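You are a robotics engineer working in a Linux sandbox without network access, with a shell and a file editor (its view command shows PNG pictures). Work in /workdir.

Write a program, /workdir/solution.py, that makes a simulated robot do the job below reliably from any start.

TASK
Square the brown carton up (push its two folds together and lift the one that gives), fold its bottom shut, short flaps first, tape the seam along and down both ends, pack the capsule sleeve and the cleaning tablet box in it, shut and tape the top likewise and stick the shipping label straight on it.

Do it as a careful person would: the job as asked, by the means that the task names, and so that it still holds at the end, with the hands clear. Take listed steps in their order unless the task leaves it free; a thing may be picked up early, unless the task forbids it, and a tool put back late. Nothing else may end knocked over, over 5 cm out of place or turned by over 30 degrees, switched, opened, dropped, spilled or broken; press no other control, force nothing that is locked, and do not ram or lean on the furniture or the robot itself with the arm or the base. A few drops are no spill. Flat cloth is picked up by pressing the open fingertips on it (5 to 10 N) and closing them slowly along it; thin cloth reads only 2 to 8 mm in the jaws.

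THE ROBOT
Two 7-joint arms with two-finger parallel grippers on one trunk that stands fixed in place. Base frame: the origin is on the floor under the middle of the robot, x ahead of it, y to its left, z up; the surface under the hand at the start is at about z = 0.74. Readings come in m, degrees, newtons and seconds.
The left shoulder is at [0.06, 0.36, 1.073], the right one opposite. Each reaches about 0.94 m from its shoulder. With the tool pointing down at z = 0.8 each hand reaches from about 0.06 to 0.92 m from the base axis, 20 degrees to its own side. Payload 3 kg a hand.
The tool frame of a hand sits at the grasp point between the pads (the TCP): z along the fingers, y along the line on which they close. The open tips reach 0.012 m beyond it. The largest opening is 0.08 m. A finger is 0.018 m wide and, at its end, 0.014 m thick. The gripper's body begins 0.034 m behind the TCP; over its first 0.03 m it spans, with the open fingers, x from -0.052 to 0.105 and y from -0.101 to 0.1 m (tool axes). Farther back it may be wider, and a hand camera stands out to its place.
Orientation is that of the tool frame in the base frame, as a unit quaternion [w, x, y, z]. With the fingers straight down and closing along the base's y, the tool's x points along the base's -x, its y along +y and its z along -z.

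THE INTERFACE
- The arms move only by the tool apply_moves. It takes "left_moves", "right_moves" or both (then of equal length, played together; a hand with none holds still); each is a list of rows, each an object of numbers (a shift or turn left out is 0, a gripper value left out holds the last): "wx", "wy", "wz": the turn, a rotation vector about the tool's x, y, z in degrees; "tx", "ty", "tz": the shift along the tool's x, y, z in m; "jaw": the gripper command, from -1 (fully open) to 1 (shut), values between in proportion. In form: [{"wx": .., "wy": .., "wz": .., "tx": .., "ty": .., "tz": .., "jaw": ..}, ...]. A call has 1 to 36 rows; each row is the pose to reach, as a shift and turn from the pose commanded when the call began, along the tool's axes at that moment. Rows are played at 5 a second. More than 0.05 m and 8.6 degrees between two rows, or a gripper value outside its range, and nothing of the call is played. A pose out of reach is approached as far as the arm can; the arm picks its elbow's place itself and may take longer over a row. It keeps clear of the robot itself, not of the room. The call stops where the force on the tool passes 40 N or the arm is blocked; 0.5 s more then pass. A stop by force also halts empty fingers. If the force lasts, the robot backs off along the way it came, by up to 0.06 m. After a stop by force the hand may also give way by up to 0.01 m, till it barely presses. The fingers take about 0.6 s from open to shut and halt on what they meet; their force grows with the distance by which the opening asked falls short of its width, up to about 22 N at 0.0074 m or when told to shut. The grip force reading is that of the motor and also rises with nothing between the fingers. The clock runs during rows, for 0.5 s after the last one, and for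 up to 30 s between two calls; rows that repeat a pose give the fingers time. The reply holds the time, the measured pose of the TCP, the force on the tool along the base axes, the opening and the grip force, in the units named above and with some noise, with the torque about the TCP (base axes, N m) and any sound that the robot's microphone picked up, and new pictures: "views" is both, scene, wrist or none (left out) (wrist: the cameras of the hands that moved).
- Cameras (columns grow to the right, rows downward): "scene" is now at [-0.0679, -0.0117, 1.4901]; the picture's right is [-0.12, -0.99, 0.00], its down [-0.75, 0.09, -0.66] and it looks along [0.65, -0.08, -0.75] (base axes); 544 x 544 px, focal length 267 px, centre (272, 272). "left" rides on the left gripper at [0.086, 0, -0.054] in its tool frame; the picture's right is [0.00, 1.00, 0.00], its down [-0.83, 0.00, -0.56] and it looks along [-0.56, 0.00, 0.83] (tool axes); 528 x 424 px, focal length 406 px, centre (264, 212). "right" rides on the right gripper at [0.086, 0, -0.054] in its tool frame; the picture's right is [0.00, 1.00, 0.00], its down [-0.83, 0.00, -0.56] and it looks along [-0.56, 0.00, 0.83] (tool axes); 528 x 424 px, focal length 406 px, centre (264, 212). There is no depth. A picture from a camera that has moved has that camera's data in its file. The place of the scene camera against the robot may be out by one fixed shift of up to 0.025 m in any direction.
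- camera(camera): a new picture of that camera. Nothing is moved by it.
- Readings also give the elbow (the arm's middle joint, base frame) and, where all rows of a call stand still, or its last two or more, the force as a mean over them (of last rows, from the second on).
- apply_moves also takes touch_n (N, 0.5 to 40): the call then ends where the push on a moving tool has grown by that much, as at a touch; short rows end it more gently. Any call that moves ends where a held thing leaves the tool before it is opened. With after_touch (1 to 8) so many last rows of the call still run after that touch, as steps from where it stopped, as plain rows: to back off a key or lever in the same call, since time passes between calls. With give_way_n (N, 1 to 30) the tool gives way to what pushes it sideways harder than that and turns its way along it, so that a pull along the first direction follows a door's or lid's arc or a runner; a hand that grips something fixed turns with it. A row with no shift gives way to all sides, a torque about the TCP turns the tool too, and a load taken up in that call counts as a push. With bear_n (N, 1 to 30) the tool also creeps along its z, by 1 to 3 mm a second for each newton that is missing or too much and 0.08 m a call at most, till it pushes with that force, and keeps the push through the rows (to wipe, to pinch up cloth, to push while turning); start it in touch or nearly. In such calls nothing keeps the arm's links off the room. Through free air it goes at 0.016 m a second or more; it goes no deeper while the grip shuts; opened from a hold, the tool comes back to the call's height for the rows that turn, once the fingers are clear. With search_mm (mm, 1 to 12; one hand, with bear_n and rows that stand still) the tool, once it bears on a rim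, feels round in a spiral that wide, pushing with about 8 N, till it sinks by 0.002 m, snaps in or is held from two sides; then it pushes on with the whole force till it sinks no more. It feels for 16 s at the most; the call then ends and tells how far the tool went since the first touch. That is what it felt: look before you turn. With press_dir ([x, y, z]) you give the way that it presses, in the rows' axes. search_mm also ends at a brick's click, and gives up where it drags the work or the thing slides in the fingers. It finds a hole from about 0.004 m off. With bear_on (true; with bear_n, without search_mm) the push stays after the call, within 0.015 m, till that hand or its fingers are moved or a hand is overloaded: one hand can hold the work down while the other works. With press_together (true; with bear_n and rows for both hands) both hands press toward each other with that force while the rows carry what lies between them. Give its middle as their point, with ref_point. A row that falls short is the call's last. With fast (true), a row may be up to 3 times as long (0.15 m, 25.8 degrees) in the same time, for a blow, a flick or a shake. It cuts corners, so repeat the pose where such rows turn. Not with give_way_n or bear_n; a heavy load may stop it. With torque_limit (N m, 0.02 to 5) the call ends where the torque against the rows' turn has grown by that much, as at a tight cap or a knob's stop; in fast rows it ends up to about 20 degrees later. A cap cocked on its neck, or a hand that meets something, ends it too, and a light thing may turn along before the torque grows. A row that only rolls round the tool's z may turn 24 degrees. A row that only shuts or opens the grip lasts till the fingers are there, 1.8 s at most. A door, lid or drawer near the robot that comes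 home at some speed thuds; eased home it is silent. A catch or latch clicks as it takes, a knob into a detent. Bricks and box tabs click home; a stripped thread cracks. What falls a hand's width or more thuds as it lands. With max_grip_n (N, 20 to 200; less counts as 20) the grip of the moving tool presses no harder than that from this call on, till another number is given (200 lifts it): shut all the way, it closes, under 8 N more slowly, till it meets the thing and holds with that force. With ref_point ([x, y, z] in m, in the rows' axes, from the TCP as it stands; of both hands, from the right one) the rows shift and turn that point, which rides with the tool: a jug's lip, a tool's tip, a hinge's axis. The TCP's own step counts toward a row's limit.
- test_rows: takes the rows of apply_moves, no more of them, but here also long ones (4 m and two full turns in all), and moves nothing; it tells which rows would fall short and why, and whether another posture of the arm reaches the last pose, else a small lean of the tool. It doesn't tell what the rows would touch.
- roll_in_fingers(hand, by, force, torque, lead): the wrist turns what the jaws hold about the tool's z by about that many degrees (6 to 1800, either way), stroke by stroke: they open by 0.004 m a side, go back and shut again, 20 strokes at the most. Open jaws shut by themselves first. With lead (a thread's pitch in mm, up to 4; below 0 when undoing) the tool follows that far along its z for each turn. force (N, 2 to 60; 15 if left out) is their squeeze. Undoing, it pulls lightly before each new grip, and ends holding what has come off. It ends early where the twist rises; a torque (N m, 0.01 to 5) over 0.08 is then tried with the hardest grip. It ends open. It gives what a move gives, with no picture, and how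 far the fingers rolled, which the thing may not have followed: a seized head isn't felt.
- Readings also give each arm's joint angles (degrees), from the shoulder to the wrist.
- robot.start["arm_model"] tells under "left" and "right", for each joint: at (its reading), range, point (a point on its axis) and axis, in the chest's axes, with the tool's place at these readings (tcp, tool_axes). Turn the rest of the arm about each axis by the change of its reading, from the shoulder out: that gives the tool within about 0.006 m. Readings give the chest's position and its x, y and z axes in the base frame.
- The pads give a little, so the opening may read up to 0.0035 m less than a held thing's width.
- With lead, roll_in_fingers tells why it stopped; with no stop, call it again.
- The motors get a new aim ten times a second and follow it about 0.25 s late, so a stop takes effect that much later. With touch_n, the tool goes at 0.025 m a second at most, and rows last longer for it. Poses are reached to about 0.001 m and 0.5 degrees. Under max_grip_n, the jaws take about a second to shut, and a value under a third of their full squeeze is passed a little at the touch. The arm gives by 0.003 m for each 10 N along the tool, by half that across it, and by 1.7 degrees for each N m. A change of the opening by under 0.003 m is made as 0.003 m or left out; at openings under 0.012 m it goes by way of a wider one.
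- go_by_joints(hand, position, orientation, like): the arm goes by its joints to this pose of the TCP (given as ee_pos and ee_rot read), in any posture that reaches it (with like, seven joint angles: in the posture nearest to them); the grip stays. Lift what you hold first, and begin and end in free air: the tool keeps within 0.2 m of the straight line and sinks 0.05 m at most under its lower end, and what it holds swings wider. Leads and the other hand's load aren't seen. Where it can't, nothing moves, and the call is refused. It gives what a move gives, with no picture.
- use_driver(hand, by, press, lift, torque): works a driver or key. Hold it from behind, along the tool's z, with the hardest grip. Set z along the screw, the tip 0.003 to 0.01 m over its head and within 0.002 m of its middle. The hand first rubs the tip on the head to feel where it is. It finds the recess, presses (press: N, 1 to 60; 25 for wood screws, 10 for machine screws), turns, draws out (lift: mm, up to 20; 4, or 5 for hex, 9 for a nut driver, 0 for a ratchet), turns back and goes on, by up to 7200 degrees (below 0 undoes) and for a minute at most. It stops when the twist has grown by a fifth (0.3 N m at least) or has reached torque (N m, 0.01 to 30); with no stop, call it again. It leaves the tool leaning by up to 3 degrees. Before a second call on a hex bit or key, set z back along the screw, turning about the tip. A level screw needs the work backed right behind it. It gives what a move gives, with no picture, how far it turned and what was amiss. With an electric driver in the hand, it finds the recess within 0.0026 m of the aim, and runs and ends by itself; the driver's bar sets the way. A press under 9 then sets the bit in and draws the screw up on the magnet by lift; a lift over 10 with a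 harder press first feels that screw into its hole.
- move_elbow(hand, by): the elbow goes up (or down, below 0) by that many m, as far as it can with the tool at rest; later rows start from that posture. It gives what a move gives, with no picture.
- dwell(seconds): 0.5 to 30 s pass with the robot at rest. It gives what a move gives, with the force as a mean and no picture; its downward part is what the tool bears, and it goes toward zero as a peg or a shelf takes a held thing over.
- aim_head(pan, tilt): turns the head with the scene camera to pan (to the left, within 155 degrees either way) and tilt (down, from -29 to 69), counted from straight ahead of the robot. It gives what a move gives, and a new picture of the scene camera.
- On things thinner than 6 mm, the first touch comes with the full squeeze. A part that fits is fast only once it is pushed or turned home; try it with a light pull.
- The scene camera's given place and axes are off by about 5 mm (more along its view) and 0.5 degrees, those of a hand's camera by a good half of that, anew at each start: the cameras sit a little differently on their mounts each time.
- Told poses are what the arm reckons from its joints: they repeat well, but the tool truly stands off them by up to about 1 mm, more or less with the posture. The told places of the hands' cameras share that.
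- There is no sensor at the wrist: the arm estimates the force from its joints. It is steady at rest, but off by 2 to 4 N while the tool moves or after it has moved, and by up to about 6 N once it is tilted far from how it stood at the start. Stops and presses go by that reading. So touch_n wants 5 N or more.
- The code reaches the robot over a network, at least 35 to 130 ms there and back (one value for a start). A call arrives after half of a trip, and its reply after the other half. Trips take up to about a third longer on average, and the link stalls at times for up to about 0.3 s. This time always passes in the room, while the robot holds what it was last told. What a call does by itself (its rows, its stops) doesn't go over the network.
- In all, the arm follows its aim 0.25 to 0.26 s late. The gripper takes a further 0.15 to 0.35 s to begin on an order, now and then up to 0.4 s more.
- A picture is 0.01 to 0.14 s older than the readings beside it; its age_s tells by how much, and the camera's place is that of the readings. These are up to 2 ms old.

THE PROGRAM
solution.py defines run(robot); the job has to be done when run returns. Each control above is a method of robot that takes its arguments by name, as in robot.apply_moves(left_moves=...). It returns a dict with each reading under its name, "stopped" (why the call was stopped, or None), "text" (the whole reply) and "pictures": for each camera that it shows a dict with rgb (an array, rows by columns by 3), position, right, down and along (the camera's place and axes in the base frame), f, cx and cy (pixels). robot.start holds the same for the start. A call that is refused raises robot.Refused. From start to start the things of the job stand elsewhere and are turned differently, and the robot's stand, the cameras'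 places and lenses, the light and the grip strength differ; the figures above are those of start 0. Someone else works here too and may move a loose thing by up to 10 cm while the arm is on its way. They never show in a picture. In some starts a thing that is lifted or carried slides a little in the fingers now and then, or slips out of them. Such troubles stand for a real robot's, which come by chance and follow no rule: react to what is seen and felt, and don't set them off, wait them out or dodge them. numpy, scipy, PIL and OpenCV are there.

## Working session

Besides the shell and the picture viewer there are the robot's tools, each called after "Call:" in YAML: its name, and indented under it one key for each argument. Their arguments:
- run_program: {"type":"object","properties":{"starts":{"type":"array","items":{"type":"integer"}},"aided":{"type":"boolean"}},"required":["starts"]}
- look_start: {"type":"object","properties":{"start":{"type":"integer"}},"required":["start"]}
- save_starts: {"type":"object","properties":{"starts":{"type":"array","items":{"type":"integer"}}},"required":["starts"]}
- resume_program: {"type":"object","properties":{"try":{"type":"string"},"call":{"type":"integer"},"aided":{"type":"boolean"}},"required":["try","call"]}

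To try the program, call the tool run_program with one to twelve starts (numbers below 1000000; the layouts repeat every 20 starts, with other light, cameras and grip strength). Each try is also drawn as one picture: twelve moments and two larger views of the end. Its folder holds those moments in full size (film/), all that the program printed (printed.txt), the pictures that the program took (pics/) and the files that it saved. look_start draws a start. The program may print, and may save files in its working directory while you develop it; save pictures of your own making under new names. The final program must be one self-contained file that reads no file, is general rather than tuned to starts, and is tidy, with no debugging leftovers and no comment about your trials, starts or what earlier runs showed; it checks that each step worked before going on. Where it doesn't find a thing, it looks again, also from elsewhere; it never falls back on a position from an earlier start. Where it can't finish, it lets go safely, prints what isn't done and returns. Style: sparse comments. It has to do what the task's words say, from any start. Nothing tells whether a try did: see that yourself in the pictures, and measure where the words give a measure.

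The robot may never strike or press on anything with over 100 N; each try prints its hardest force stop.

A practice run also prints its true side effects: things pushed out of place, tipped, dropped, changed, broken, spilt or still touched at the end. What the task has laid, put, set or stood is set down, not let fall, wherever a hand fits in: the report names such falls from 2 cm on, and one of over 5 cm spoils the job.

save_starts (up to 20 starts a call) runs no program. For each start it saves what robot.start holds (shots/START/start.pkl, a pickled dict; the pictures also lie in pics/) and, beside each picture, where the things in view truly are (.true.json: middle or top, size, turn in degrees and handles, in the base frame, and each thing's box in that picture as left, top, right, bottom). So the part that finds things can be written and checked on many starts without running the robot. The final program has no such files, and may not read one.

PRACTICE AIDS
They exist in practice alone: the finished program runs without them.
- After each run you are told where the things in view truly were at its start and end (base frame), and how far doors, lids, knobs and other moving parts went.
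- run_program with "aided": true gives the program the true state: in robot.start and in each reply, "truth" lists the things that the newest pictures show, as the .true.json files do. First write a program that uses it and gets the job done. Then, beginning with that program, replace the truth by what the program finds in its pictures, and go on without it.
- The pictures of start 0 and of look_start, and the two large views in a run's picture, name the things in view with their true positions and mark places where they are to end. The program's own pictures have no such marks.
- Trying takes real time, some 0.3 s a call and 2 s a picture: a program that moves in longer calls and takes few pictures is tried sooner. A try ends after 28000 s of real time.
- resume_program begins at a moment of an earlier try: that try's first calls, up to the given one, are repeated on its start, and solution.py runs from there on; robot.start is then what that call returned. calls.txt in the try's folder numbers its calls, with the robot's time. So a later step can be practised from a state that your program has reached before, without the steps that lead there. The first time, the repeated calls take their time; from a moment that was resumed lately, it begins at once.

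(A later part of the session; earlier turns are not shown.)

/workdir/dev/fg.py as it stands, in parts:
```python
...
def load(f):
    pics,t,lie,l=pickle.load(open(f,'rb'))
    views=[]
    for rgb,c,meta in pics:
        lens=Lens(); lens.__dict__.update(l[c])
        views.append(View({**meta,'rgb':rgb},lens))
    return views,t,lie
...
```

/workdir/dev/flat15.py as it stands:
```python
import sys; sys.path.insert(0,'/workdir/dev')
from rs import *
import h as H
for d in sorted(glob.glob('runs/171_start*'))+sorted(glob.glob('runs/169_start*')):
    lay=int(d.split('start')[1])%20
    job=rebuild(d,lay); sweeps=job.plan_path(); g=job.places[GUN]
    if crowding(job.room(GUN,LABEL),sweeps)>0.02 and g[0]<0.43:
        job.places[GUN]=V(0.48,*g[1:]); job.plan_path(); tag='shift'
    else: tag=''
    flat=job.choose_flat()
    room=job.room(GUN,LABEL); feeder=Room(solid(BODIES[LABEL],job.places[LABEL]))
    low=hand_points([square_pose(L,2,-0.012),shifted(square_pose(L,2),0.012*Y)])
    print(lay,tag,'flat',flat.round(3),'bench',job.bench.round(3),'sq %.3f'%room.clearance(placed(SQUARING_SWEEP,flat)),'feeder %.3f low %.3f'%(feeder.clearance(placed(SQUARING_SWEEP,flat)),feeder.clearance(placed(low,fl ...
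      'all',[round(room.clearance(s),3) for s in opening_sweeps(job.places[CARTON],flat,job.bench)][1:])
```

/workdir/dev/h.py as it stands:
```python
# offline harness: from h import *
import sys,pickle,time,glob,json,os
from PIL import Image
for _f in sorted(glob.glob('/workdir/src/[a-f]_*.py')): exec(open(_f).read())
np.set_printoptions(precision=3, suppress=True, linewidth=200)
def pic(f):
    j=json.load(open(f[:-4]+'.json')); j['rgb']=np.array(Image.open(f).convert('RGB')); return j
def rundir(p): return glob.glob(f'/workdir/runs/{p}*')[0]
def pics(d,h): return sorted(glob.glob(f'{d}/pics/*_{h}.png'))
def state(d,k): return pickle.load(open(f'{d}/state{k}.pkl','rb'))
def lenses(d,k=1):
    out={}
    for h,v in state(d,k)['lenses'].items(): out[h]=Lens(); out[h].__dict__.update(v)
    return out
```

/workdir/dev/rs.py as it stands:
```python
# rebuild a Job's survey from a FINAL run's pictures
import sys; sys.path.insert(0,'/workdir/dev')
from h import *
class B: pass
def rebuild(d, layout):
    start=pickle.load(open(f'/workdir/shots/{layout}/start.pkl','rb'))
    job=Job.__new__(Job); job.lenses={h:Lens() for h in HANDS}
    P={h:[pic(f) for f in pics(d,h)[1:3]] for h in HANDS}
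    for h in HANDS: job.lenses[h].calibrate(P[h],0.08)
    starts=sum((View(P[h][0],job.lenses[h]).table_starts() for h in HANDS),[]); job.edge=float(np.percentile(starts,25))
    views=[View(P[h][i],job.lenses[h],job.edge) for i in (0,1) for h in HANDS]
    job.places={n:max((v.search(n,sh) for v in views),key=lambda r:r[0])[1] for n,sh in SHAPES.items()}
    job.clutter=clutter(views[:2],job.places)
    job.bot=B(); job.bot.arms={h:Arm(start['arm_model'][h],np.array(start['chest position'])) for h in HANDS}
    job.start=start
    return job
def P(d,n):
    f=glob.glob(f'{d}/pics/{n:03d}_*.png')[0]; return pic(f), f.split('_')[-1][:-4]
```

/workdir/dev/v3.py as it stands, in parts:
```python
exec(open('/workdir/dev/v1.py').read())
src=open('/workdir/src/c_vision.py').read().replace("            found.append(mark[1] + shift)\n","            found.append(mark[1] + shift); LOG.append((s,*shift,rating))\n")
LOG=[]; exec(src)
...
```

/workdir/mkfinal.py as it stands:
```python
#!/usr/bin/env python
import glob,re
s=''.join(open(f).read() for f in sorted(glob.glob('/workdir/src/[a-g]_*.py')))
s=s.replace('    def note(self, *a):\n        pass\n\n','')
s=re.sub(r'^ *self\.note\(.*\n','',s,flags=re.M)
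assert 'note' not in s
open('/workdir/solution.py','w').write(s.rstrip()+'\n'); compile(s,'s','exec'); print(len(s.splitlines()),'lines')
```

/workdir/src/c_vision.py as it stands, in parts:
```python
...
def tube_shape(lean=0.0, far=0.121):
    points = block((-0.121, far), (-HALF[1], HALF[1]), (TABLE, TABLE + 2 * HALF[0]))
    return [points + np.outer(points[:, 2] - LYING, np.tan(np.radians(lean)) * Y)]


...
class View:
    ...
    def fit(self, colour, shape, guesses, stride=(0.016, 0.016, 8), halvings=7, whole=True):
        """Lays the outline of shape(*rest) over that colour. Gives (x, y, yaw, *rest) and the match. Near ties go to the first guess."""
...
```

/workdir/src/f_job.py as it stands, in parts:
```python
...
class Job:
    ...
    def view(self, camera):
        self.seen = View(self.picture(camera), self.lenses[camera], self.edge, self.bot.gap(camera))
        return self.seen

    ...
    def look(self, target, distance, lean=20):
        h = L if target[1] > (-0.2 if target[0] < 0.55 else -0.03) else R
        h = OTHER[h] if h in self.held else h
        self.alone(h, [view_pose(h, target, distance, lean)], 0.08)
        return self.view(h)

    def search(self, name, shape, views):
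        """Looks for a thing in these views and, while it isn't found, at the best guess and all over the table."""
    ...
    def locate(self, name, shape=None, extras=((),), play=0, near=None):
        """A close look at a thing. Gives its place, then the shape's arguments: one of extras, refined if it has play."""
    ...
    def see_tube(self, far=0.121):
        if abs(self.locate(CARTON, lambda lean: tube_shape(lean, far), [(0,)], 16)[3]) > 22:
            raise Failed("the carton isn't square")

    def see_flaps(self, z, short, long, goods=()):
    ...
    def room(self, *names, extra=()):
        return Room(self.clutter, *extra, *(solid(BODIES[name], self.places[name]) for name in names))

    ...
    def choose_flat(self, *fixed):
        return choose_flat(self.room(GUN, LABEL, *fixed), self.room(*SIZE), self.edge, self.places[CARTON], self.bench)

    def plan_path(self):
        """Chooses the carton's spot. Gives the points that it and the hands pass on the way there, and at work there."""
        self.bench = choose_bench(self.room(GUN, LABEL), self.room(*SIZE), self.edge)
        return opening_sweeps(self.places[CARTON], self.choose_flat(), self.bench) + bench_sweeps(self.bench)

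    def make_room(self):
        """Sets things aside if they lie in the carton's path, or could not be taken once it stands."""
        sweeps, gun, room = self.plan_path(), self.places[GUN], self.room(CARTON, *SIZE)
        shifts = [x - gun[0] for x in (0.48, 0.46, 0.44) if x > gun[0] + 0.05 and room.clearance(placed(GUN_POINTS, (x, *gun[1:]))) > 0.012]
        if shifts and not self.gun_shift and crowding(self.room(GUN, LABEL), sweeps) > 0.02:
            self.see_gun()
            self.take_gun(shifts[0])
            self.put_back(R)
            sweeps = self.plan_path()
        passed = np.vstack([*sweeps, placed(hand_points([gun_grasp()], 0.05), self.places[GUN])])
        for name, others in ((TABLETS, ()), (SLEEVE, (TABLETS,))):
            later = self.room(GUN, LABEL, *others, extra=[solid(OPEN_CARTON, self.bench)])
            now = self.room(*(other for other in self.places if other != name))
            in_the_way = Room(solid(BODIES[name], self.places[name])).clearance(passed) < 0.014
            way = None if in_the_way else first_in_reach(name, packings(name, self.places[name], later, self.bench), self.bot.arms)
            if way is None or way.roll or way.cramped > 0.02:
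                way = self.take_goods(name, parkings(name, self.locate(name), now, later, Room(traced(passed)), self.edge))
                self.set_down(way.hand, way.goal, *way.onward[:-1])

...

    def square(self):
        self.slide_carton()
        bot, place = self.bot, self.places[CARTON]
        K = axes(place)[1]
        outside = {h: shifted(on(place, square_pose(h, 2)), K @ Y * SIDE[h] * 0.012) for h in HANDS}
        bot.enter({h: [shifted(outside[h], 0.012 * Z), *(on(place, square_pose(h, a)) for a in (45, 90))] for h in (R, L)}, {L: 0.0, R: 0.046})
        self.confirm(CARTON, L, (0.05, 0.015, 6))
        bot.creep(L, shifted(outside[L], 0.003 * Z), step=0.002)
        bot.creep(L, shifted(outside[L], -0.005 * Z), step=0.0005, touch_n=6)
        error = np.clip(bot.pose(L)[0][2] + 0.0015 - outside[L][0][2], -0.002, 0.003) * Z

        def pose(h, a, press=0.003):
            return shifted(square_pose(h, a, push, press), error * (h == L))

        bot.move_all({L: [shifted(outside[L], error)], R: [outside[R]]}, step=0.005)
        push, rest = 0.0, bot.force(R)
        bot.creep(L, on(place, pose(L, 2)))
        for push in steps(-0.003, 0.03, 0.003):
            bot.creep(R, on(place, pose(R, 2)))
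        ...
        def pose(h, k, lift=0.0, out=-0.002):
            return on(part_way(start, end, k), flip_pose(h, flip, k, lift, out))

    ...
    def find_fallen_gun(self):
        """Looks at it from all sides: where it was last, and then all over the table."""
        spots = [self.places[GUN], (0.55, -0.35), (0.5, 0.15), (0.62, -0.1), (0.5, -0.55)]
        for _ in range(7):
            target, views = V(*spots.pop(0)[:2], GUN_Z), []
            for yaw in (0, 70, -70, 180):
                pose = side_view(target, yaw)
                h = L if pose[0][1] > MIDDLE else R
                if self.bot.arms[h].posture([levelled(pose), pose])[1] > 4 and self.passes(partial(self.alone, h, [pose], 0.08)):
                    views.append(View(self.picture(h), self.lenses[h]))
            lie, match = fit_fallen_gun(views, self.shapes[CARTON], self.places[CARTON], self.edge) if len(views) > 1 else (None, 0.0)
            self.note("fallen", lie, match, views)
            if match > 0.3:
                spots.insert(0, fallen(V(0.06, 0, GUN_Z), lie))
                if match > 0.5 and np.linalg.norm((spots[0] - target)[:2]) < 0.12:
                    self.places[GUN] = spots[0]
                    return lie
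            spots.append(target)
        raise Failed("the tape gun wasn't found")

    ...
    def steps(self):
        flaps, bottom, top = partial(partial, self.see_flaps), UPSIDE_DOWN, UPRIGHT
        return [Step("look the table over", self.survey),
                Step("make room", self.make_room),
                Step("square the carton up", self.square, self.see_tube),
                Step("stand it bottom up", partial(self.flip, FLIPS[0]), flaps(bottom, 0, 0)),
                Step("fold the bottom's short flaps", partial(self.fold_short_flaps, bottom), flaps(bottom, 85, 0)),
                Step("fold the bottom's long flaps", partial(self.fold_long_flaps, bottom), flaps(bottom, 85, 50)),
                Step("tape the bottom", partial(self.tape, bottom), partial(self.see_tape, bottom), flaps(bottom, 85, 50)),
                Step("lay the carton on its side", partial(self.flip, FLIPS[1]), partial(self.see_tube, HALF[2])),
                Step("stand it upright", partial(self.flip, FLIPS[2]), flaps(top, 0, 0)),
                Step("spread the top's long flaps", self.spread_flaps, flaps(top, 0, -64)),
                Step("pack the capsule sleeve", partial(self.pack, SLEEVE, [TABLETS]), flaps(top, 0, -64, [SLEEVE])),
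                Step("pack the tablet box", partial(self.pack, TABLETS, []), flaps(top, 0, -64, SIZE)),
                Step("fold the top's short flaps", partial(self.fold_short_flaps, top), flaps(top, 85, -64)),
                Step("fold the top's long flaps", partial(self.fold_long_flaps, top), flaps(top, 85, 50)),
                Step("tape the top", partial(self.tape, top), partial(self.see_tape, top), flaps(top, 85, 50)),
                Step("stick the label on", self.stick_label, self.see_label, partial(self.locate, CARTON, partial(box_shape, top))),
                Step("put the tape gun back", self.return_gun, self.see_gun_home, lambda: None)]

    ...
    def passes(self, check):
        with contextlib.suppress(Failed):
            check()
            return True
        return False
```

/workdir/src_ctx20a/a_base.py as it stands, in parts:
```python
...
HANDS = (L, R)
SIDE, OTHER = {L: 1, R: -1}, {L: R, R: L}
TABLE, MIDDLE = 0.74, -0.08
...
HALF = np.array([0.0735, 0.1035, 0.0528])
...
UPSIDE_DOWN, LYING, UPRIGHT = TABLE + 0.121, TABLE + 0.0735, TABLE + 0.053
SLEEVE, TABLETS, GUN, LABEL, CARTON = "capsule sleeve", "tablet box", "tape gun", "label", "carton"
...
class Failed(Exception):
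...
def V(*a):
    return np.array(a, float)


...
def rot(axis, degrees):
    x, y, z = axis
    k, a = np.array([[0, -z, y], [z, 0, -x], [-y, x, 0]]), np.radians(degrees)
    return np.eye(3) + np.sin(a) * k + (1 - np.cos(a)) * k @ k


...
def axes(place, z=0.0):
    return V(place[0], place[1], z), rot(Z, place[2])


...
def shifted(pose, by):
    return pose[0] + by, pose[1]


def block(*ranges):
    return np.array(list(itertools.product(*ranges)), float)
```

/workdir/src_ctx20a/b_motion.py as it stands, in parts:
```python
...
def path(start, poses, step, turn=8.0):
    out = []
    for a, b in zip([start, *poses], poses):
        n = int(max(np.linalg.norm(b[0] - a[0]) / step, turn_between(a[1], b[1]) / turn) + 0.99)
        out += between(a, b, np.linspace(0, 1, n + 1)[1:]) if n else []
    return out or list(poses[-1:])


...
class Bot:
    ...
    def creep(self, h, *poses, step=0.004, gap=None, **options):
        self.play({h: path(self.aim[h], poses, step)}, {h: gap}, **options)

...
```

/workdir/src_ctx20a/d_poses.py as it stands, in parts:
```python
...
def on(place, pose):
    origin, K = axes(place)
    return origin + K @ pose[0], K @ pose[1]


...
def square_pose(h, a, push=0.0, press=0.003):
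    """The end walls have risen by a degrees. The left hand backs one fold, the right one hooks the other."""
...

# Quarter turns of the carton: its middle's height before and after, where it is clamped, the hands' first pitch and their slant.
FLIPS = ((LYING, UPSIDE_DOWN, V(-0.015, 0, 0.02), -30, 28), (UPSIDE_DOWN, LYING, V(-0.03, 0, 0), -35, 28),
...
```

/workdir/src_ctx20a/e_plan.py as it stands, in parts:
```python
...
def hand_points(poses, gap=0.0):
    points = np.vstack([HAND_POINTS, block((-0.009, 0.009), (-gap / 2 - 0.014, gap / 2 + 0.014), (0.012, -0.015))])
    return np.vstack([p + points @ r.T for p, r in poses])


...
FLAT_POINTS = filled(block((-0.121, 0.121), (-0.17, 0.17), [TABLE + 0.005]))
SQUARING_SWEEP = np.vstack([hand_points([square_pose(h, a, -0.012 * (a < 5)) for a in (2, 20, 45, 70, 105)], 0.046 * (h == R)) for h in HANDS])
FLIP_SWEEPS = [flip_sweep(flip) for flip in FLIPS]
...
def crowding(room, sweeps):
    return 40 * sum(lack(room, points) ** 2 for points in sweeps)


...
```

```bash
cd /workdir && cp -r src src_ctx21a
python - <<'E'
import re
def sub(f,a,b):
    s=open(f).read(); assert s.count(a)==1,(f,a); open(f,'w').write(s.replace(a,b))
sub('src/c_vision.py','''    points = block((-0.121, far), (-HALF[1], HALF[1]), (TABLE, TABLE + 2 * HALF[0]))
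    return [points + np.outer(points[:, 2] - LYING, np.tan(np.radians(lean)) * Y)]
''','''    """The carton on its side, with its end walls leaning by this angle: at 90 degrees it lies flat."""
    wall = 2 * HALF[0] * rot(X, -lean) @ Z
    floor = block((-0.121, far), (-HALF[1], HALF[1]), [TABLE]) - wall[1] / 2 * Y
    return [np.vstack([floor, floor + wall])]
''')
sub('src/e_plan.py','''SQUARING_SWEEP = np.vstack([hand_points([square_pose(h, a, -0.012 * (a < 5)) for a in (2, 20, 45, 70, 105)], 0.046 * (h == R)) for h in HANDS])''',
'''SQUARING_SWEEP = np.vstack([hand_points([beside_fold(h), *(square_pose(h, a) for a in (20, 45, 70, 105))], 0.046 * (h == R)) for h in HANDS])''')
sub('src/d_poses.py','''# Quarter turns of the carton:''','''def beside_fold(h):
    return shifted(square_pose(h, 2), SIDE[h] * 0.012 * Y)


# Quarter turns of the carton:''')
sub('src/f_job.py','''        if abs(self.locate(CARTON, lambda lean: tube_shape(lean, far), [(0,)], 16)[3]) > 22:
            raise Failed("the carton isn't square")
''','''        if abs(self.locate(CARTON, lambda lean: tube_shape(lean, far), [(0,), (88,)], 16)[3]) > 22:
            raise Failed("the carton isn't square")

    def see_flat(self):
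        if self.passes(self.see_tube):
            raise Failed("the carton is open already")
''')
sub('src/f_job.py','''outside = {h: shifted(on(place, square_pose(h, 2)), K @ Y * SIDE[h] * 0.012) for h in HANDS}''','''outside = {h: on(place, beside_fold(h)) for h in HANDS}''')
sub('src/f_job.py','''        bot.creep(L, shifted(outside[L], 0.003 * Z), step=0.002)
        bot.creep(L, shifted(outside[L], -0.005 * Z), step=0.0005, touch_n=6)
        error = np.clip(bot.pose(L)[0][2] + 0.0015 - outside[L][0][2], -0.002, 0.003) * Z
''','''        error = np.clip(min(self.feel_table(L, outside[L]) for _ in range(2)) + 0.0015, -0.002, 0.002) * Z
''')
sub('src/f_job.py','''    def square(self):
''','''    def feel_table(self, h, pose):
        """How far above this pose the fingers are stopped."""
        self.bot.creep(h, shifted(pose, 0.003 * Z), step=0.002)
        self.bot.creep(h, shifted(pose, -0.005 * Z), step=0.0005, touch_n=6)
        return self.bot.pose(h)[0][2] - pose[0][2]

    def square(self):
''')
sub('src/f_job.py','''self.square, self.see_tube),''','''self.square, self.see_tube, self.see_flat),''')
E
python dev/flat15.py | sed 's/np.float64//g' | cut -c1-100; cat dev/ends.py
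```

```text
10  flat [ 0.445 -0.114  0.5  ] bench [ 0.42 -0.09 -5.  ] sq 0.023 feeder 0.046 low 0.046 all [(0.06
11  flat [ 0.447 -0.167  0.5  ] bench [ 0.42 -0.14 -5.  ] sq 0.026 feeder 0.048 low 0.048 all [(0.06
12  flat [ 0.505 -0.053 10.   ] bench [ 0.43 -0.1  -2.  ] sq 0.041 feeder 0.041 low 0.041 all [(0.10
13  flat [ 0.48  -0.121 12.   ] bench [ 0.44 -0.13 -2.  ] sq 0.013 feeder 0.013 low 0.013 all [(0.01
14  flat [ 0.447 -0.117  0.   ] bench [ 0.42 -0.08 -2.  ] sq 0.027 feeder 0.048 low 0.048 all [(0.06
15 shift flat [ 0.426 -0.131  4.   ] bench [ 0.42 -0.15 -2.  ] sq 0.012 feeder 0.013 low 0.013 all [
16  flat [ 0.449 -0.018  1.   ] bench [ 0.42 -0.05 -8.  ] sq 0.024 feeder 0.024 low 0.024 all [(0.06
17  flat [ 0.424 -0.09   2.   ] bench [ 0.43 -0.11 -2.  ] sq 0.025 feeder 0.153 low 0.153 all [(0.06
18  flat [ 0.474 -0.19  13.   ] bench [ 0.465 -0.16  -2.   ] sq 0.026 feeder 0.134 low 0.135 all [(0
19  flat [ 0.448 -0.048  3.   ] bench [ 0.42 -0.07 -2.  ] sq 0.024 feeder 0.024 low 0.024 all [(0.06
0  flat [ 0.429 -0.172  4.   ] bench [ 0.435 -0.17  -2.   ] sq 0.031 feeder 0.039 low 0.039 all [(0.
1 shift flat [ 0.408 -0.049  4.   ] bench [ 0.42 -0.07 -2.  ] sq 0.025 feeder 0.025 low 0.025 all [(
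2  flat [ 0.466 -0.173 20.   ] bench [ 0.46 -0.17  1.  ] sq 0.019 feeder 0.019 low 0.019 all [(0.023
3  flat [ 0.434  0.023 -4.   ] bench [ 0.42 -0.07 -5.  ] sq 0.031 feeder 0.031 low 0.031 all [(0.087
4  flat [ 0.438 -0.082 12.   ] bench [ 0.42 -0.11 -8.  ] sq 0.024 feeder 0.041 low 0.041 all [(0.053
5  flat [ 0.427 -0.138  5.   ] bench [ 0.43 -0.1  -2.  ] sq 0.026 feeder 0.128 low 0.128 all [(0.069
6  flat [ 0.419 -0.138  5.   ] bench [ 0.43 -0.12 -2.  ] sq 0.027 feeder 0.027 low 0.027 all [(0.064
7 shift flat [ 0.437 -0.156 15.   ] bench [ 0.435 -0.13  -5.   ] sq 0.012 feeder 0.013 low 0.013 all
8  flat [ 0.415 -0.045  6.   ] bench [ 0.42 -0.05 -2.  ] sq 0.028 feeder 0.087 low 0.087 all [(0.069
9  flat [ 0.407 -0.075  5.   ] bench [ 0.44 -0.11  4.  ] sq 0.022 feeder 0.022 low 0.022 all [(0.068
"""python dev/ends.py OUT run_dirs... : per try, the tape's end views, the packed carton and the label"""
import sys, glob, json, os
import numpy as np
from PIL import Image, ImageDraw
rows=[]
for d in sys.argv[2:]:
    pics=[]
    for f in sorted(glob.glob(d+'/pics/*.json')):
        if 'true' in f or 'scene' in f: continue
        pics.append((f[:-5]+'.png', json.load(open(f))))
    ends=[i for i in range(len(pics)-1) if 'left' in pics[i][0] and 'right' in pics[i+1][0]
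          and pics[i][1]['along'][1]<-0.7 and pics[i+1][1]['along'][1]>0.7
          and int(os.path.basename(pics[i+1][0])[:3])-int(os.path.basename(pics[i][0])[:3])==1]
    chosen=[]
    for i in ends: chosen+=[pics[i][0],pics[i+1][0]]
    rows.append((d,chosen,pics[-1][0]))
W,H=211,170
cols=max(len(r[1]) for r in rows)+1
m=Image.new('RGB',(W*cols+100,H*len(rows)))
for y,(d,ch,last) in enumerate(rows):
    for x,f in enumerate(ch):
        im=Image.open(f).convert('RGB').rotate(180).resize((W,H),Image.LANCZOS)
        ImageDraw.Draw(im).text((3,3),d.split('start')[-1]+' '+os.path.basename(f),fill=(255,255,0)); m.paste(im,(x*W,y*H))
    im=Image.open(last).convert('RGB').crop((0,60,528,364)).resize((W+100,H),Image.LANCZOS); m.paste(im,((cols-1)*W,y*H))
m.save(sys.argv[1])
```

```bash
cd /workdir && nproc && ls runs | sed 's/_start.*//' | uniq -c | awk '$1>=8{printf "%s(%s) ",$2,$1}'; echo; cat > dev/crowd.py <<'E'
import sys; sys.path.insert(0,'/workdir/dev')
from rs import *
import h as H
from multiprocessing import Pool
OLD=np.vstack([hand_points([square_pose(h, a, -0.012 * (a < 5)) for a in (2, 20, 45, 70, 105)], 0.046 * (h == R)) for h in HANDS])
NEW=H.SQUARING_SWEEP
def one(d):
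    lay=int(d.split('start')[1])%20
    try: job=rebuild(d,lay)
    except Exception as e: return lay,d,str(e)
    out=''
    for S in (OLD,NEW):
        H.SQUARING_SWEEP=S
        sweeps=job.plan_path(); flat=job.choose_flat()
        out+=' | c %.4f %s'%(crowding(job.room(GUN,LABEL),sweeps),flat.round(3))
    return lay,d[5:],'gun x %.2f'%job.places[GUN][0]+out
ds=[d for p in sys.argv[1:] for d in glob.glob(f'runs/{p}_start*') if int(d.split('start')[1])%20 in (1,2,7,13,15)]
with Pool(4) as p:
    for r in sorted(p.map(one,ds)): print(*r)
E
ls -d runs/*_start[3-9]0?? | sed 's/_start.*//;s/runs.//' | uniq -c | awk '$1>=8{print $2}' > /tmp/rl; python dev/crowd.py $(cat /tmp/rl) 171
```

```text
2
077(10) 114(8) 134(10) 136(10) 137(10) 138(10) 145(10) 150(10) 154(10) 157(10) 160(10) 169(10) 171(10) 
1 137_start3001 gun x 0.33 | c 0.0716 [ 0.46  -0.014 15.   ] | c 0.0716 [ 0.46  -0.014 15.   ]
1 145_start4001 gun x 0.33 | c 0.0781 [ 0.461 -0.012 15.   ] | c 0.0775 [ 0.46  -0.014 15.   ]
1 154_start6001 gun x 0.33 | c 0.0730 [ 0.46  -0.014 15.   ] | c 0.0730 [ 0.46  -0.014 15.   ]
1 157_start7001 gun x 0.33 | c 0.0716 [ 0.46  -0.014 15.   ] | c 0.0716 [ 0.46  -0.014 15.   ]
1 169_start9001 gun x 0.33 | c 0.0688 [ 0.475 -0.011 18.   ] | c 0.0666 [ 0.46  -0.014 15.   ]
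2 137_start3002 gun x 0.36 | c 0.0066 [ 0.46  -0.171 20.   ] | c 0.0088 [ 0.46  -0.173 20.   ]
2 145_start4002 gun x 0.36 | c 0.0040 [ 0.464 -0.169 20.   ] | c 0.0054 [ 0.466 -0.173 20.   ]
2 150_start5002 gun x 0.36 | c 0.0045 [ 0.46  -0.171 20.   ] | c 0.0067 [ 0.46  -0.173 20.   ]
2 154_start6002 gun x 0.36 | c 0.0061 [ 0.464 -0.169 20.   ] | c 0.0075 [ 0.466 -0.173 20.   ]
2 157_start7002 gun x 0.36 | c 0.0061 [ 0.464 -0.169 20.   ] | c 0.0075 [ 0.466 -0.173 20.   ]
2 169_start9002 gun x 0.36 | c 0.0061 [ 0.464 -0.169 20.   ] | c 0.0075 [ 0.466 -0.173 20.   ]
7 137_start3007 gun x 0.35 | c 0.0647 [ 0.465 -0.135 20.   ] | c 0.0637 [ 0.465 -0.134 20.   ]
7 145_start4007 gun x 0.35 | c 0.0435 [ 0.465 -0.131 21.   ] | c 0.0540 [ 0.461 -0.127 20.   ]
7 154_start6007 gun x 0.35 | c 0.0549 [ 0.46  -0.126 20.   ] | c 0.0568 [ 0.461 -0.127 20.   ]
7 157_start7007 gun x 0.35 | c 0.0471 [ 0.465 -0.13  21.   ] | c 0.0616 [ 0.465 -0.134 20.   ]
7 169_start9007 gun x 0.35 | c 0.0443 [ 0.465 -0.13  21.   ] | c 0.0588 [ 0.465 -0.134 20.   ]
13 138_start3013 gun x 0.34 | c 0.0164 [ 0.483 -0.117 12.   ] | c 0.0198 [ 0.476 -0.12  12.   ]
13 150_start5013 gun x 0.34 | c 0.0211 [ 0.427 -0.105  3.   ] | c 0.0201 [ 0.473 -0.12  13.   ]
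13 160_start8013 gun x 0.34 | c 0.0167 [ 0.424 -0.105  6.   ] | c 0.0186 [ 0.42  -0.105  3.   ]
13 171_start10013 gun x 0.34 | c 0.0203 [ 0.427 -0.105  3.   ] | c 0.0189 [ 0.48  -0.121 12.   ]
15 138_start3015 gun x 0.34 | c 0.1153 [ 0.487 -0.128 14.   ] | c 0.1403 [ 0.475 -0.128 15.   ]
15 150_start5015 gun x 0.34 | c 0.1166 [ 0.479 -0.126 15.   ] | c 0.1380 [ 0.475 -0.128 15.   ]
15 160_start8015 gun x 0.34 | c 0.1176 [ 0.479 -0.126 15.   ] | c 0.1396 [ 0.486 -0.127 13.   ]
15 171_start10015 gun x 0.34 | c 0.1176 [ 0.479 -0.126 15.   ] | c 0.1391 [ 0.475 -0.128 15.   ]
```

```bash
cd /workdir && sed -i 's/crowding(self.room(GUN, LABEL), sweeps) > 0.02:/crowding(self.room(GUN, LABEL), sweeps) > 0.014:/' src/f_job.py && cat > dev/tubes.py <<'E'
import sys; sys.path.insert(0,'/workdir/dev')
from rs import *
from multiprocessing import Pool
def old(lean=0.0, far=0.121):
    points = block((-0.121, far), (-HALF[1], HALF[1]), (TABLE, TABLE + 2 * HALF[0]))
    return [points + np.outer(points[:, 2] - LYING, np.tan(np.radians(lean)) * Y)]
def one(d):
    lay=int(d.split('start')[1])%20
    job=rebuild(d,lay)
    calls=[l.split() for l in open(d+'/calls.txt')]
    cams=[int(c[0]) for c in calls if c[-1]=='camera']
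    files=[f for f in sorted(glob.glob(d+'/pics/*.png')) if not os.path.basename(f).startswith('000')]
    dw=next(int(c[0]) for c in calls if c[-1]=='dwell')
    i=next(k for k,c in enumerate(cams) if c>dw)
    js=[json.load(open(f[:-4]+'.json')) for f in files]
    ends=[k for k in range(len(js)-1) if 'left' in files[k] and 'right' in files[k+1] and js[k]['along'][1]<-0.7 and js[k+1]['along'][1]>0.7]
    out=''
    for k,far in [(i,0.121)]+([(ends[0]+3,HALF[2])] if ends else []):
        p=pic(files[k]); h=files[k].split('_')[-1][:-4]; v=View(p,job.lenses[h],job.edge)
        e=v.eye+v.axes[2]*(LYING-v.eye[2])/v.axes[2][2]
        c=[v.fit(CARTON,lambda l: old(l,far),[(e[0]+dx+(0.121-far)/2,e[1],yaw,0)],(0.016,0.016,6,16)) for dx in (0,) for yaw in (0,)][0]
        n=v.fit(CARTON,lambda l: tube_shape(l,far),[(e[0]+(0.121-far)/2,e[1],0,a) for a in (0,88)],(0.016,0.016,6,16))
        out+=' | lean %.1f>%.1f m %.2f>%.2f d %s'%(c[0][3],n[0][3],c[1],n[1],((n[0]-c[0])[:3]*(1000,1000,1)).round(1))
    return d[5:]+out
with Pool(2) as p:
    for r in p.map(one,[d for a in sys.argv[1:] for d in sorted(glob.glob(f'runs/{a}_start*'))]): print(r)
E
python dev/tubes.py 171 169 160
```

```text
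171_start10010 | lean 0.0>0.0 m 0.97>0.97 d [0. 0. 0.] | lean 0.2>3.0 m 0.95>0.95 d [ 0.  -3.5 -0.2]
171_start10011 | lean 0.0>0.0 m 0.97>0.97 d [0. 0. 0.] | lean 0.0>0.0 m 0.95>0.95 d [0. 0. 0.]
171_start10012 | lean -0.2>-0.2 m 0.96>0.96 d [0. 0. 0.] | lean 0.0>0.0 m 0.95>0.95 d [0. 0. 0.]
171_start10013 | lean 0.0>0.0 m 0.97>0.97 d [0. 0. 0.] | lean 0.2>0.2 m 0.95>0.95 d [0. 0. 0.]
171_start10014 | lean 0.0>0.0 m 0.96>0.96 d [0. 0. 0.] | lean 0.2>0.2 m 0.95>0.95 d [0. 0. 0.]
171_start10015 | lean 0.0>100.2 m 0.55>0.86 d [  5.7 -26.3  -0.1]
171_start10016 | lean 0.0>0.0 m 0.96>0.96 d [0. 0. 0.] | lean 0.0>0.0 m 0.96>0.96 d [0. 0. 0.]
171_start10017 | lean 0.0>0.0 m 0.86>0.86 d [0. 0. 0.] | lean 0.0>0.0 m 0.98>0.98 d [0. 0. 0.]
171_start10018 | lean 0.2>0.2 m 0.96>0.96 d [0. 0. 0.] | lean 0.5>0.5 m 0.94>0.94 d [0. 0. 0.]
171_start10019 | lean 0.2>0.2 m 0.96>0.96 d [0. 0. 0.] | lean 0.5>0.5 m 0.96>0.96 d [0. 0. 0.]
169_start9000 | lean -0.5>-0.5 m 0.97>0.97 d [0. 0. 0.] | lean 0.0>0.0 m 0.95>0.95 d [0. 0. 0.]
169_start9001 | lean 0.0>-1.0 m 0.96>0.97 d [ 0.   0.  -0.2] | lean 0.0>0.0 m 0.95>0.95 d [0. 0. 0.]
169_start9002 | lean 0.0>0.0 m 0.95>0.95 d [0. 0. 0.] | lean 0.0>0.0 m 0.95>0.95 d [0. 0. 0.]
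169_start9003 | lean 0.0>0.0 m 0.97>0.97 d [0. 0. 0.] | lean 0.0>0.0 m 0.96>0.96 d [0. 0. 0.]
169_start9004 | lean 0.2>0.2 m 0.97>0.97 d [0. 0. 0.] | lean 0.0>2.0 m 0.95>0.95 d [-0.3 -2.8 -0.2]
169_start9005 | lean 0.0>0.0 m 0.97>0.97 d [0. 0. 0.] | lean 0.5>0.5 m 0.95>0.95 d [0. 0. 0.]
169_start9006 | lean -0.2>-0.2 m 0.97>0.97 d [0. 0. 0.] | lean 0.0>0.0 m 0.95>0.95 d [0. 0. 0.]
169_start9007 | lean 1.0>1.0 m 0.96>0.96 d [0. 0. 0.] | lean 0.0>0.0 m 0.95>0.95 d [0. 0. 0.]
169_start9008 | lean 0.0>0.0 m 0.97>0.97 d [0. 0. 0.] | lean 0.0>0.0 m 0.95>0.95 d [0. 0. 0.]
169_start9009 | lean 0.0>0.0 m 0.97>0.97 d [0. 0. 0.] | lean 0.0>14.0 m 0.95>0.96 d [  0.7 -17.3  -0.1]
160_start8010 | lean 0.2>0.2 m 0.96>0.96 d [0. 0. 0.] | lean 0.0>0.0 m 0.95>0.95 d [0. 0. 0.]
160_start8011 | lean 0.0>0.0 m 0.97>0.97 d [0. 0. 0.] | lean 0.0>0.0 m 0.95>0.95 d [0. 0. 0.]
160_start8012 | lean 0.0>0.0 m 0.96>0.96 d [0. 0. 0.] | lean 0.0>-2.0 m 0.95>0.95 d [-0.5  3.   0.1]
160_start8013 | lean 0.0>0.0 m 0.96>0.96 d [0. 0. 0.] | lean 2.0>2.0 m 0.95>0.95 d [0. 0. 0.]
160_start8014 | lean -0.2>-1.0 m 0.97>0.97 d [-0.5  1.5  0.3] | lean 0.0>-4.0 m 0.95>0.95 d [0.  5.8 0.6]
160_start8015 | lean 0.0>0.0 m 0.97>0.97 d [0. 0. 0.] | lean 0.0>0.0 m 0.95>0.95 d [0. 0. 0.]
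160_start8016 | lean 0.0>0.0 m 0.88>0.88 d [0. 0. 0.]
160_start8017 | lean -0.2>-0.2 m 0.97>0.97 d [0. 0. 0.] | lean 0.0>2.5 m 0.95>0.95 d [-0.5 -3.   0. ]
160_start8018 | lean 0.0>0.0 m 0.97>0.97 d [0. 0. 0.] | lean 0.0>0.0 m 0.95>0.95 d [0. 0. 0.]
160_start8019 | lean 0.0>0.0 m 0.96>0.96 d [0. 0. 0.] | lean -0.5>-0.5 m 0.95>0.95 d [0. 0. 0.]
```

```bash
cd /workdir && cp src_ctx21a/c_vision.py src/c_vision.py && python - <<'E'
def sub(f,a,b):
    s=open(f).read(); assert s.count(a)==1,(f,a); open(f,'w').write(s.replace(a,b))
sub('src/f_job.py','[(0,), (88,)], 16)','[(0,)], 16)')
sub('src/f_job.py','''    def see_flat(self):
        if self.passes(self.see_tube):
            raise Failed("the carton is open already")
''','''    def see_squared(self):
        """From above, the flat carton looks much like the open one turned crosswise, so both outlines are tried."""
        self.see_tube()
        match, place = self.seen.search(CARTON, flat_shape)
        if match > self.seen.match(CARTON, self.shapes[CARTON], self.places[CARTON]):
            self.places[CARTON] = place
            raise Failed("the carton is still flat")

    def see_flat(self):
        if self.passes(self.see_squared):
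            raise Failed("the carton is open already")
''')
sub('src/f_job.py','self.square, self.see_tube, self.see_flat)','self.square, self.see_squared, self.see_flat)')
E
cat > dev/tubes2.py <<'E'
import sys; sys.path.insert(0,'/workdir/dev')
from rs import *
from multiprocessing import Pool
def one(d):
    lay=int(d.split('start')[1])%20
    job=rebuild(d,lay)
    calls=[l.split() for l in open(d+'/calls.txt')]
    cams=[int(c[0]) for c in calls if c[-1]=='camera']
    files=[f for f in sorted(glob.glob(d+'/pics/*.png')) if not os.path.basename(f).startswith('000')]
    dw=next(int(c[0]) for c in calls if c[-1]=='dwell')
    k=next(k for k,c in enumerate(cams) if c>dw)
    p=pic(files[k]); h=files[k].split('_')[-1][:-4]; v=View(p,job.lenses[h],job.edge)
    e=v.eye+v.axes[2]*(LYING-v.eye[2])/v.axes[2][2]
    c=v.fit(CARTON,tube_shape,[(e[0],e[1],0,0)],(0.016,0.016,6,16))
    t=time.time(); f=v.search(CARTON,flat_shape)
    return d[5:].split('start')[1]+' %.2f/%.2f'%(v.match(CARTON,tube_shape(c[0][3]),c[0]),f[0])+(' t%.1f'%(time.time()-t))*(lay==0)
with Pool(2) as p:
    print('; '.join(p.map(one,[d for a in sys.argv[1:] for d in sorted(glob.glob(f'runs/{a}_start*'))])))
E
python dev/tubes2.py 171 169 160 157 154 150 145
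```

```text
10010 0.97/0.45; 10011 0.97/0.44; 10012 0.96/0.35; 10013 0.97/0.48; 10014 0.96/0.48; 10015 0.55/0.98; 10016 0.96/0.47; 10017 0.86/0.51; 10018 0.96/0.17; 10019 0.96/0.35; 9000 0.97/0.50 t0.0; 9001 0.96/0.24; 9002 0.95/0.32; 9003 0.97/0.49; 9004 0.97/0.23; 9005 0.97/0.47; 9006 0.97/0.43; 9007 0.96/0.24; 9008 0.97/0.23; 9009 0.97/0.47; 8010 0.96/0.48; 8011 0.97/0.40; 8012 0.96/0.32; 8013 0.96/0.47; 8014 0.97/0.45; 8015 0.97/0.49; 8016 0.88/0.44; 8017 0.97/0.43; 8018 0.97/0.22; 8019 0.96/0.17; 7000 0.97/0.46 t0.0; 7001 0.96/0.35; 7002 0.94/0.24; 7003 0.97/0.49; 7004 0.97/0.25; 7005 0.96/0.38; 7006 0.97/0.50; 7007 0.96/0.24; 7008 0.96/0.23; 7009 0.96/0.45; 6000 0.97/0.43 t0.0; 6001 0.96/0.32; 6002 0.95/0.26; 6003 0.96/0.37; 6004 0.97/0.23; 6005 0.97/0.43; 6006 0.97/0.42; 6007 0.96/0.25; 6008 0.97/0.24; 6009 0.96/0.51; 5002 0.94/0.36; 5010 0.96/0.44; 5011 0.97/0.45; 5012 0.95/0.33; 5013 0.97/0.43; 5014 0.96/0.42; 5015 0.96/0.25; 5016 0.96/0.36; 5017 0.94/0.33; 5018 0.97/0.37; 4000 0.97/0.47 t0.0; 4001 0.96/0.24; 4002 0.95/0.31; 4003 0.96/0.46; 4004 0.97/0.28; 4005 0.96/0.44; 4006 0.97/0.36; 4007 0.96/0.24; 4008 0.97/0.14; 4009 0.96/0.46
```

```bash
cd /workdir && python - <<'E'
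def sub(f,a,b):
    s=open(f).read(); assert s.count(a)==1,(f,a); open(f,'w').write(s.replace(a,b))
sub('src/f_job.py','''        if self.passes(self.see_squared):
            raise Failed("the carton is open already")
''','''        view = self.look(V(*self.places[CARTON][:2], TABLE), 0.42)
        if view.search(CARTON, tube_shape)[0] > max(0.65, view.search(CARTON, flat_shape)[0]):
            raise Failed("the carton is open already")
''')
import pickle,numpy as np
f='runs/171_start10015/state2.pkl'; s=pickle.load(open(f,'rb')); s['call']=105
s['job']['places']['tape gun']=np.array([0.48,-0.427,1.]); s['job']['bench']=np.array([0.42,-0.15,-2.]); s['job']['places']['tablet box']=np.array([0.68,-0.581,60.])
pickle.dump(s,open(f,'wb'))
E
cat > dev/x_sq3.py <<'E'


real_square, count = Job.square, [0]


def square(self):
    count[0] += 1
    if count[0] == 1:
        return
    real_square(self)
    if count[0] == 2:
        raise Failed("injected trouble after squaring")


Job.square = square
E
TRIES=1 ./x.sh dev/x_sq3.py 2 4 171_start10015
```

```text
171_start10015 call 105
```

Call:
resume_program:
  try: "171_start10015"
  call: 105
  aided: true

```text
start 10015: the program ran to its end; ended at 398 s after 65 calls; force stops 1, the hardest at 50 N; side effects: none; picture: runs/174_start10015/film.png
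truly, at the start (base frame, m): brown carton middle [0.395, -0.089, 0.742], turned -100.0 degrees; capsule sleeve middle [0.592, -0.025, 0.76], turned -98.0 degrees; brown carton inside top [0.351, -0.081, 0.813], turned -100.0 degrees; cleaning tablet box middle [0.608, -0.246, 0.757], turned 132.0 degrees; shipping label middle [0.494, 0.165, 0.815], turned -65.0 degrees; label feeder middle [0.518, 0.176, 0.777], turned -65.0 degrees; red tape gun middle [0.436, -0.408, 0.769], turned 2.0 degrees; brown carton left top flap middle [0.481, -0.073, 0.748], turned to 0.0 degrees (shut 90.0, open 0.0); brown carton left wall middle [0.4, -0.059, 0.748], turned to 2.0 degrees (shut 90.0, open 0.0); brown carton back top flap middle [0.456, -0.242, 0.751], turned to 0.0 degrees (shut 90.0, open 0.0); brown carton front top flap middle [0.48, -0.104, 0.742], turned to 0.0 degrees (shut 90.0, open 0.0); brown carton left bottom flap middle [0.318, -0.045, 0.748], turned to 0.0 degrees (shut 90.0, open 0.0); brown carton front bottom flap middle [0.309, -0.074, 0.742], turned to 0.0 degrees (shut 90.0, open 0.0); folded orange t-shirt middle [0.472, -0.635, 0.791], turned -90.0 degrees; brown carton back wall middle [0.37, -0.227, 0.751], turned to 178.0 degrees (shut 90.0, open 0.0); leaflet middle [0.79, -0.16, 0.873], turned -87.0 degrees
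truly, at the end (base frame, m): brown carton middle [0.348, -0.143, 0.861], turned -92.0 degrees; capsule sleeve middle [0.592, -0.025, 0.76], turned -98.0 degrees; brown carton inside top [0.42, -0.146, 0.906], turned -92.0 degrees; cleaning tablet box middle [0.68, -0.581, 0.757], turned 60.0 degrees; shipping label middle [0.494, 0.165, 0.815], turned -66.0 degrees; brown carton right bottom flap middle [0.416, -0.251, 0.944], turned to 0.1 degrees (shut 90.0, open 0.0); brown carton front bottom flap middle [0.348, -0.143, 0.948], turned to 0.0 degrees (shut 90.0, open 0.0); brown carton left bottom flap middle [0.424, -0.047, 0.944], turned to 0.1 degrees (shut 90.0, open 0.0); brown carton right wall middle [0.417, -0.251, 0.861], turned to 87.4 degrees (shut 90.0, open 0.0); brown carton back bottom flap middle [0.491, -0.154, 0.948], turned to 0.3 degrees (shut 90.0, open 0.0); folded orange t-shirt middle [0.472, -0.635, 0.791], turned -90.0 degrees; brown carton left wall middle [0.424, -0.047, 0.861], turned to 87.4 degrees (shut 90.0, open 0.0); folded orange t-shirt middle [0.472, -0.64, 0.771], turned -89.0 degrees; brown carton right top flap middle [0.416, -0.251, 0.779], turned to 0.1 degrees (shut 90.0, open 0.0); folded orange t-shirt middle [0.471, -0.633, 0.75], turned -91.0 degrees; brown carton back wall middle [0.492, -0.154, 0.861], turned to 92.6 degrees (shut 90.0, open 0.0)
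truly, parts that move: brown carton left top flap turns from 90 (shut) to 0 (open) degrees: 0 at the start, 0 to 0.2 on the way, 0.1 at the end; brown carton left wall turns from 90 (shut) to 0 (open) degrees: 2 at the start, 2 to 131.9 on the way, 87.4 at the end; brown carton back top flap turns from 90 (shut) to 0 (open) degrees: 0 at the start, 0 to 0.8 on the way, 0.8 at the end; brown carton front top flap turns from 90 (shut) to 0 (open) degrees: 0 at the start, 0 to 0.1 on the way, 0.1 at the end; brown carton left bottom flap turns from 90 (shut) to 0 (open) degrees: 0 at the start, 0 to 0.2 on the way, 0.1 at the end; brown carton front bottom flap turns from 90 (shut) to 0 (open) degrees: 0 at the start, 0 to 0 on the way, 0 at the end; brown carton back wall turns from 90 (shut) to 0 (open) degrees: 178 at the start, 48.1 to 178 on the way, 92.6 at the end; brown carton right wall turns from 90 (shut) to 0 (open) degrees: 2 at the start, 2 to 131.9 on the way, 87.4 at the end
2 square the carton up t0 c105
  car 0.424 -0.119 [ 2.2 16. ] m0.56 err -2 5 0.4 bb0 bw178 lb0 lt0 lw2
  car 0.409 -0.105 [-88.3  -8. ] m0.81 err -18 18 -90.0 bb0 bw178 lb0 lt0 lw2
Trouble in the step 'square the carton up': the carton is still flat
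  TROUBLE c112 ['see_squared']
[(array([ 0.342, -0.07 ,  1.112]), [44.6, -5.4, 6.6, 118.7, 17.0, 71.3, 41.4]), (array([ 0.38 , -0.46 ,  1.059]), [0.2, -40.1, -16.7, 156.0, -11.8, 63.2, -7.4])]
  car 0.427 -0.125 [1.9] m0.97 err 0 -2 0.2 bb0 bt0 bw178 lb0 lt0 lw2
  confirm car [-12 -3  0] 0.6420
  ! 128 stopped in row 12 (left hand): the force on the tool changed by as much as was asked; the commanded 
  ! 130 stopped in row 12 (left hand): the force on the tool changed by as much as was asked; the commanded 
  push 0.0006 0.0180 [-1 22 0]
Trouble in the step 'square the carton up': injected trouble after squaring
  TROUBLE c144 ['square']
[(array([0.418, 0.162, 0.98 ]), [-111.5, 29.2, 130.7, 160.2, 12.1, 28.1, -77.4]), (array([ 0.43 , -0.222,  1.004]), [24.1, -22.3, -5.3, 153.0, 3.9, 47.8, 14.6])]
  car 0.427 -0.117 [ 2.8 -0.5] m0.96 err 1 1 1.1 bb0 bt0 bw92 lb0 lt0 lw88
3 stand it bottom up t364 c158
  confirm car [ 0.   0.  -1.125] 0.8413
  topple 0.0051
  car 0.420 -0.147 [-2.8  0.   0. ] m0.75 err 1 2 -0.5 bb0 bw93 lb0 lw87
END 4
```

```bash
cd /workdir && ./mkfinal.py && cp solution.py final_v11.py && diff final_v10.py final_v11.py; python -m pyflakes solution.py 2>&1 | head
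```

```text
1829 lines
680a681,684
> def beside_fold(h):
>     return shifted(square_pose(h, 2), SIDE[h] * 0.012 * Y)
> 
> 
881c885
< SQUARING_SWEEP = np.vstack([hand_points([square_pose(h, a, -0.012 * (a < 5)) for a in (2, 20, 45, 70, 105)], 0.046 * (h == R)) for h in HANDS])
---
> SQUARING_SWEEP = np.vstack([hand_points([beside_fold(h), *(square_pose(h, a) for a in (20, 45, 70, 105))], 0.046 * (h == R)) for h in HANDS])
1208a1213,1225
>     def see_squared(self):
>         """From above, the flat carton looks much like the open one turned crosswise, so both outlines are tried."""
>         self.see_tube()
>         match, place = self.seen.search(CARTON, flat_shape)
>         if match > self.seen.match(CARTON, self.shapes[CARTON], self.places[CARTON]):
>             self.places[CARTON] = place
>             raise Failed("the carton is still flat")
> 
>     def see_flat(self):
>         view = self.look(V(*self.places[CARTON][:2], TABLE), 0.42)
>         if view.search(CARTON, tube_shape)[0] > max(0.65, view.search(CARTON, flat_shape)[0]):
>             raise Failed("the carton is open already")
> 
1276c1293
<         if shifts and not self.gun_shift and crowding(self.room(GUN, LABEL), sweeps) > 0.02:
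---
>         if shifts and not self.gun_shift and crowding(self.room(GUN, LABEL), sweeps) > 0.014:
1346a1364,1369
>     def feel_table(self, h, pose):
>         """How far above this pose the fingers are stopped."""
>         self.bot.creep(h, shifted(pose, 0.003 * Z), step=0.002)
>         self.bot.creep(h, shifted(pose, -0.005 * Z), step=0.0005, touch_n=6)
>         return self.bot.pose(h)[0][2] - pose[0][2]
> 
1351c1374
<         outside = {h: shifted(on(place, square_pose(h, 2)), K @ Y * SIDE[h] * 0.012) for h in HANDS}
---
>         outside = {h: on(place, beside_fold(h)) for h in HANDS}
1354,1356c1377
<         bot.creep(L, shifted(outside[L], 0.003 * Z), step=0.002)
<         bot.creep(L, shifted(outside[L], -0.005 * Z), step=0.0005, touch_n=6)
<         error = np.clip(bot.pose(L)[0][2] + 0.0015 - outside[L][0][2], -0.002, 0.003) * Z
---
>         error = np.clip(min(self.feel_table(L, outside[L]) for _ in range(2)) + 0.0015, -0.002, 0.002) * Z
1760c1781
<                 Step("square the carton up", self.square, self.see_tube),
---
>                 Step("square the carton up", self.square, self.see_squared, self.see_flat),
python3.13: No module named pyflakes
```

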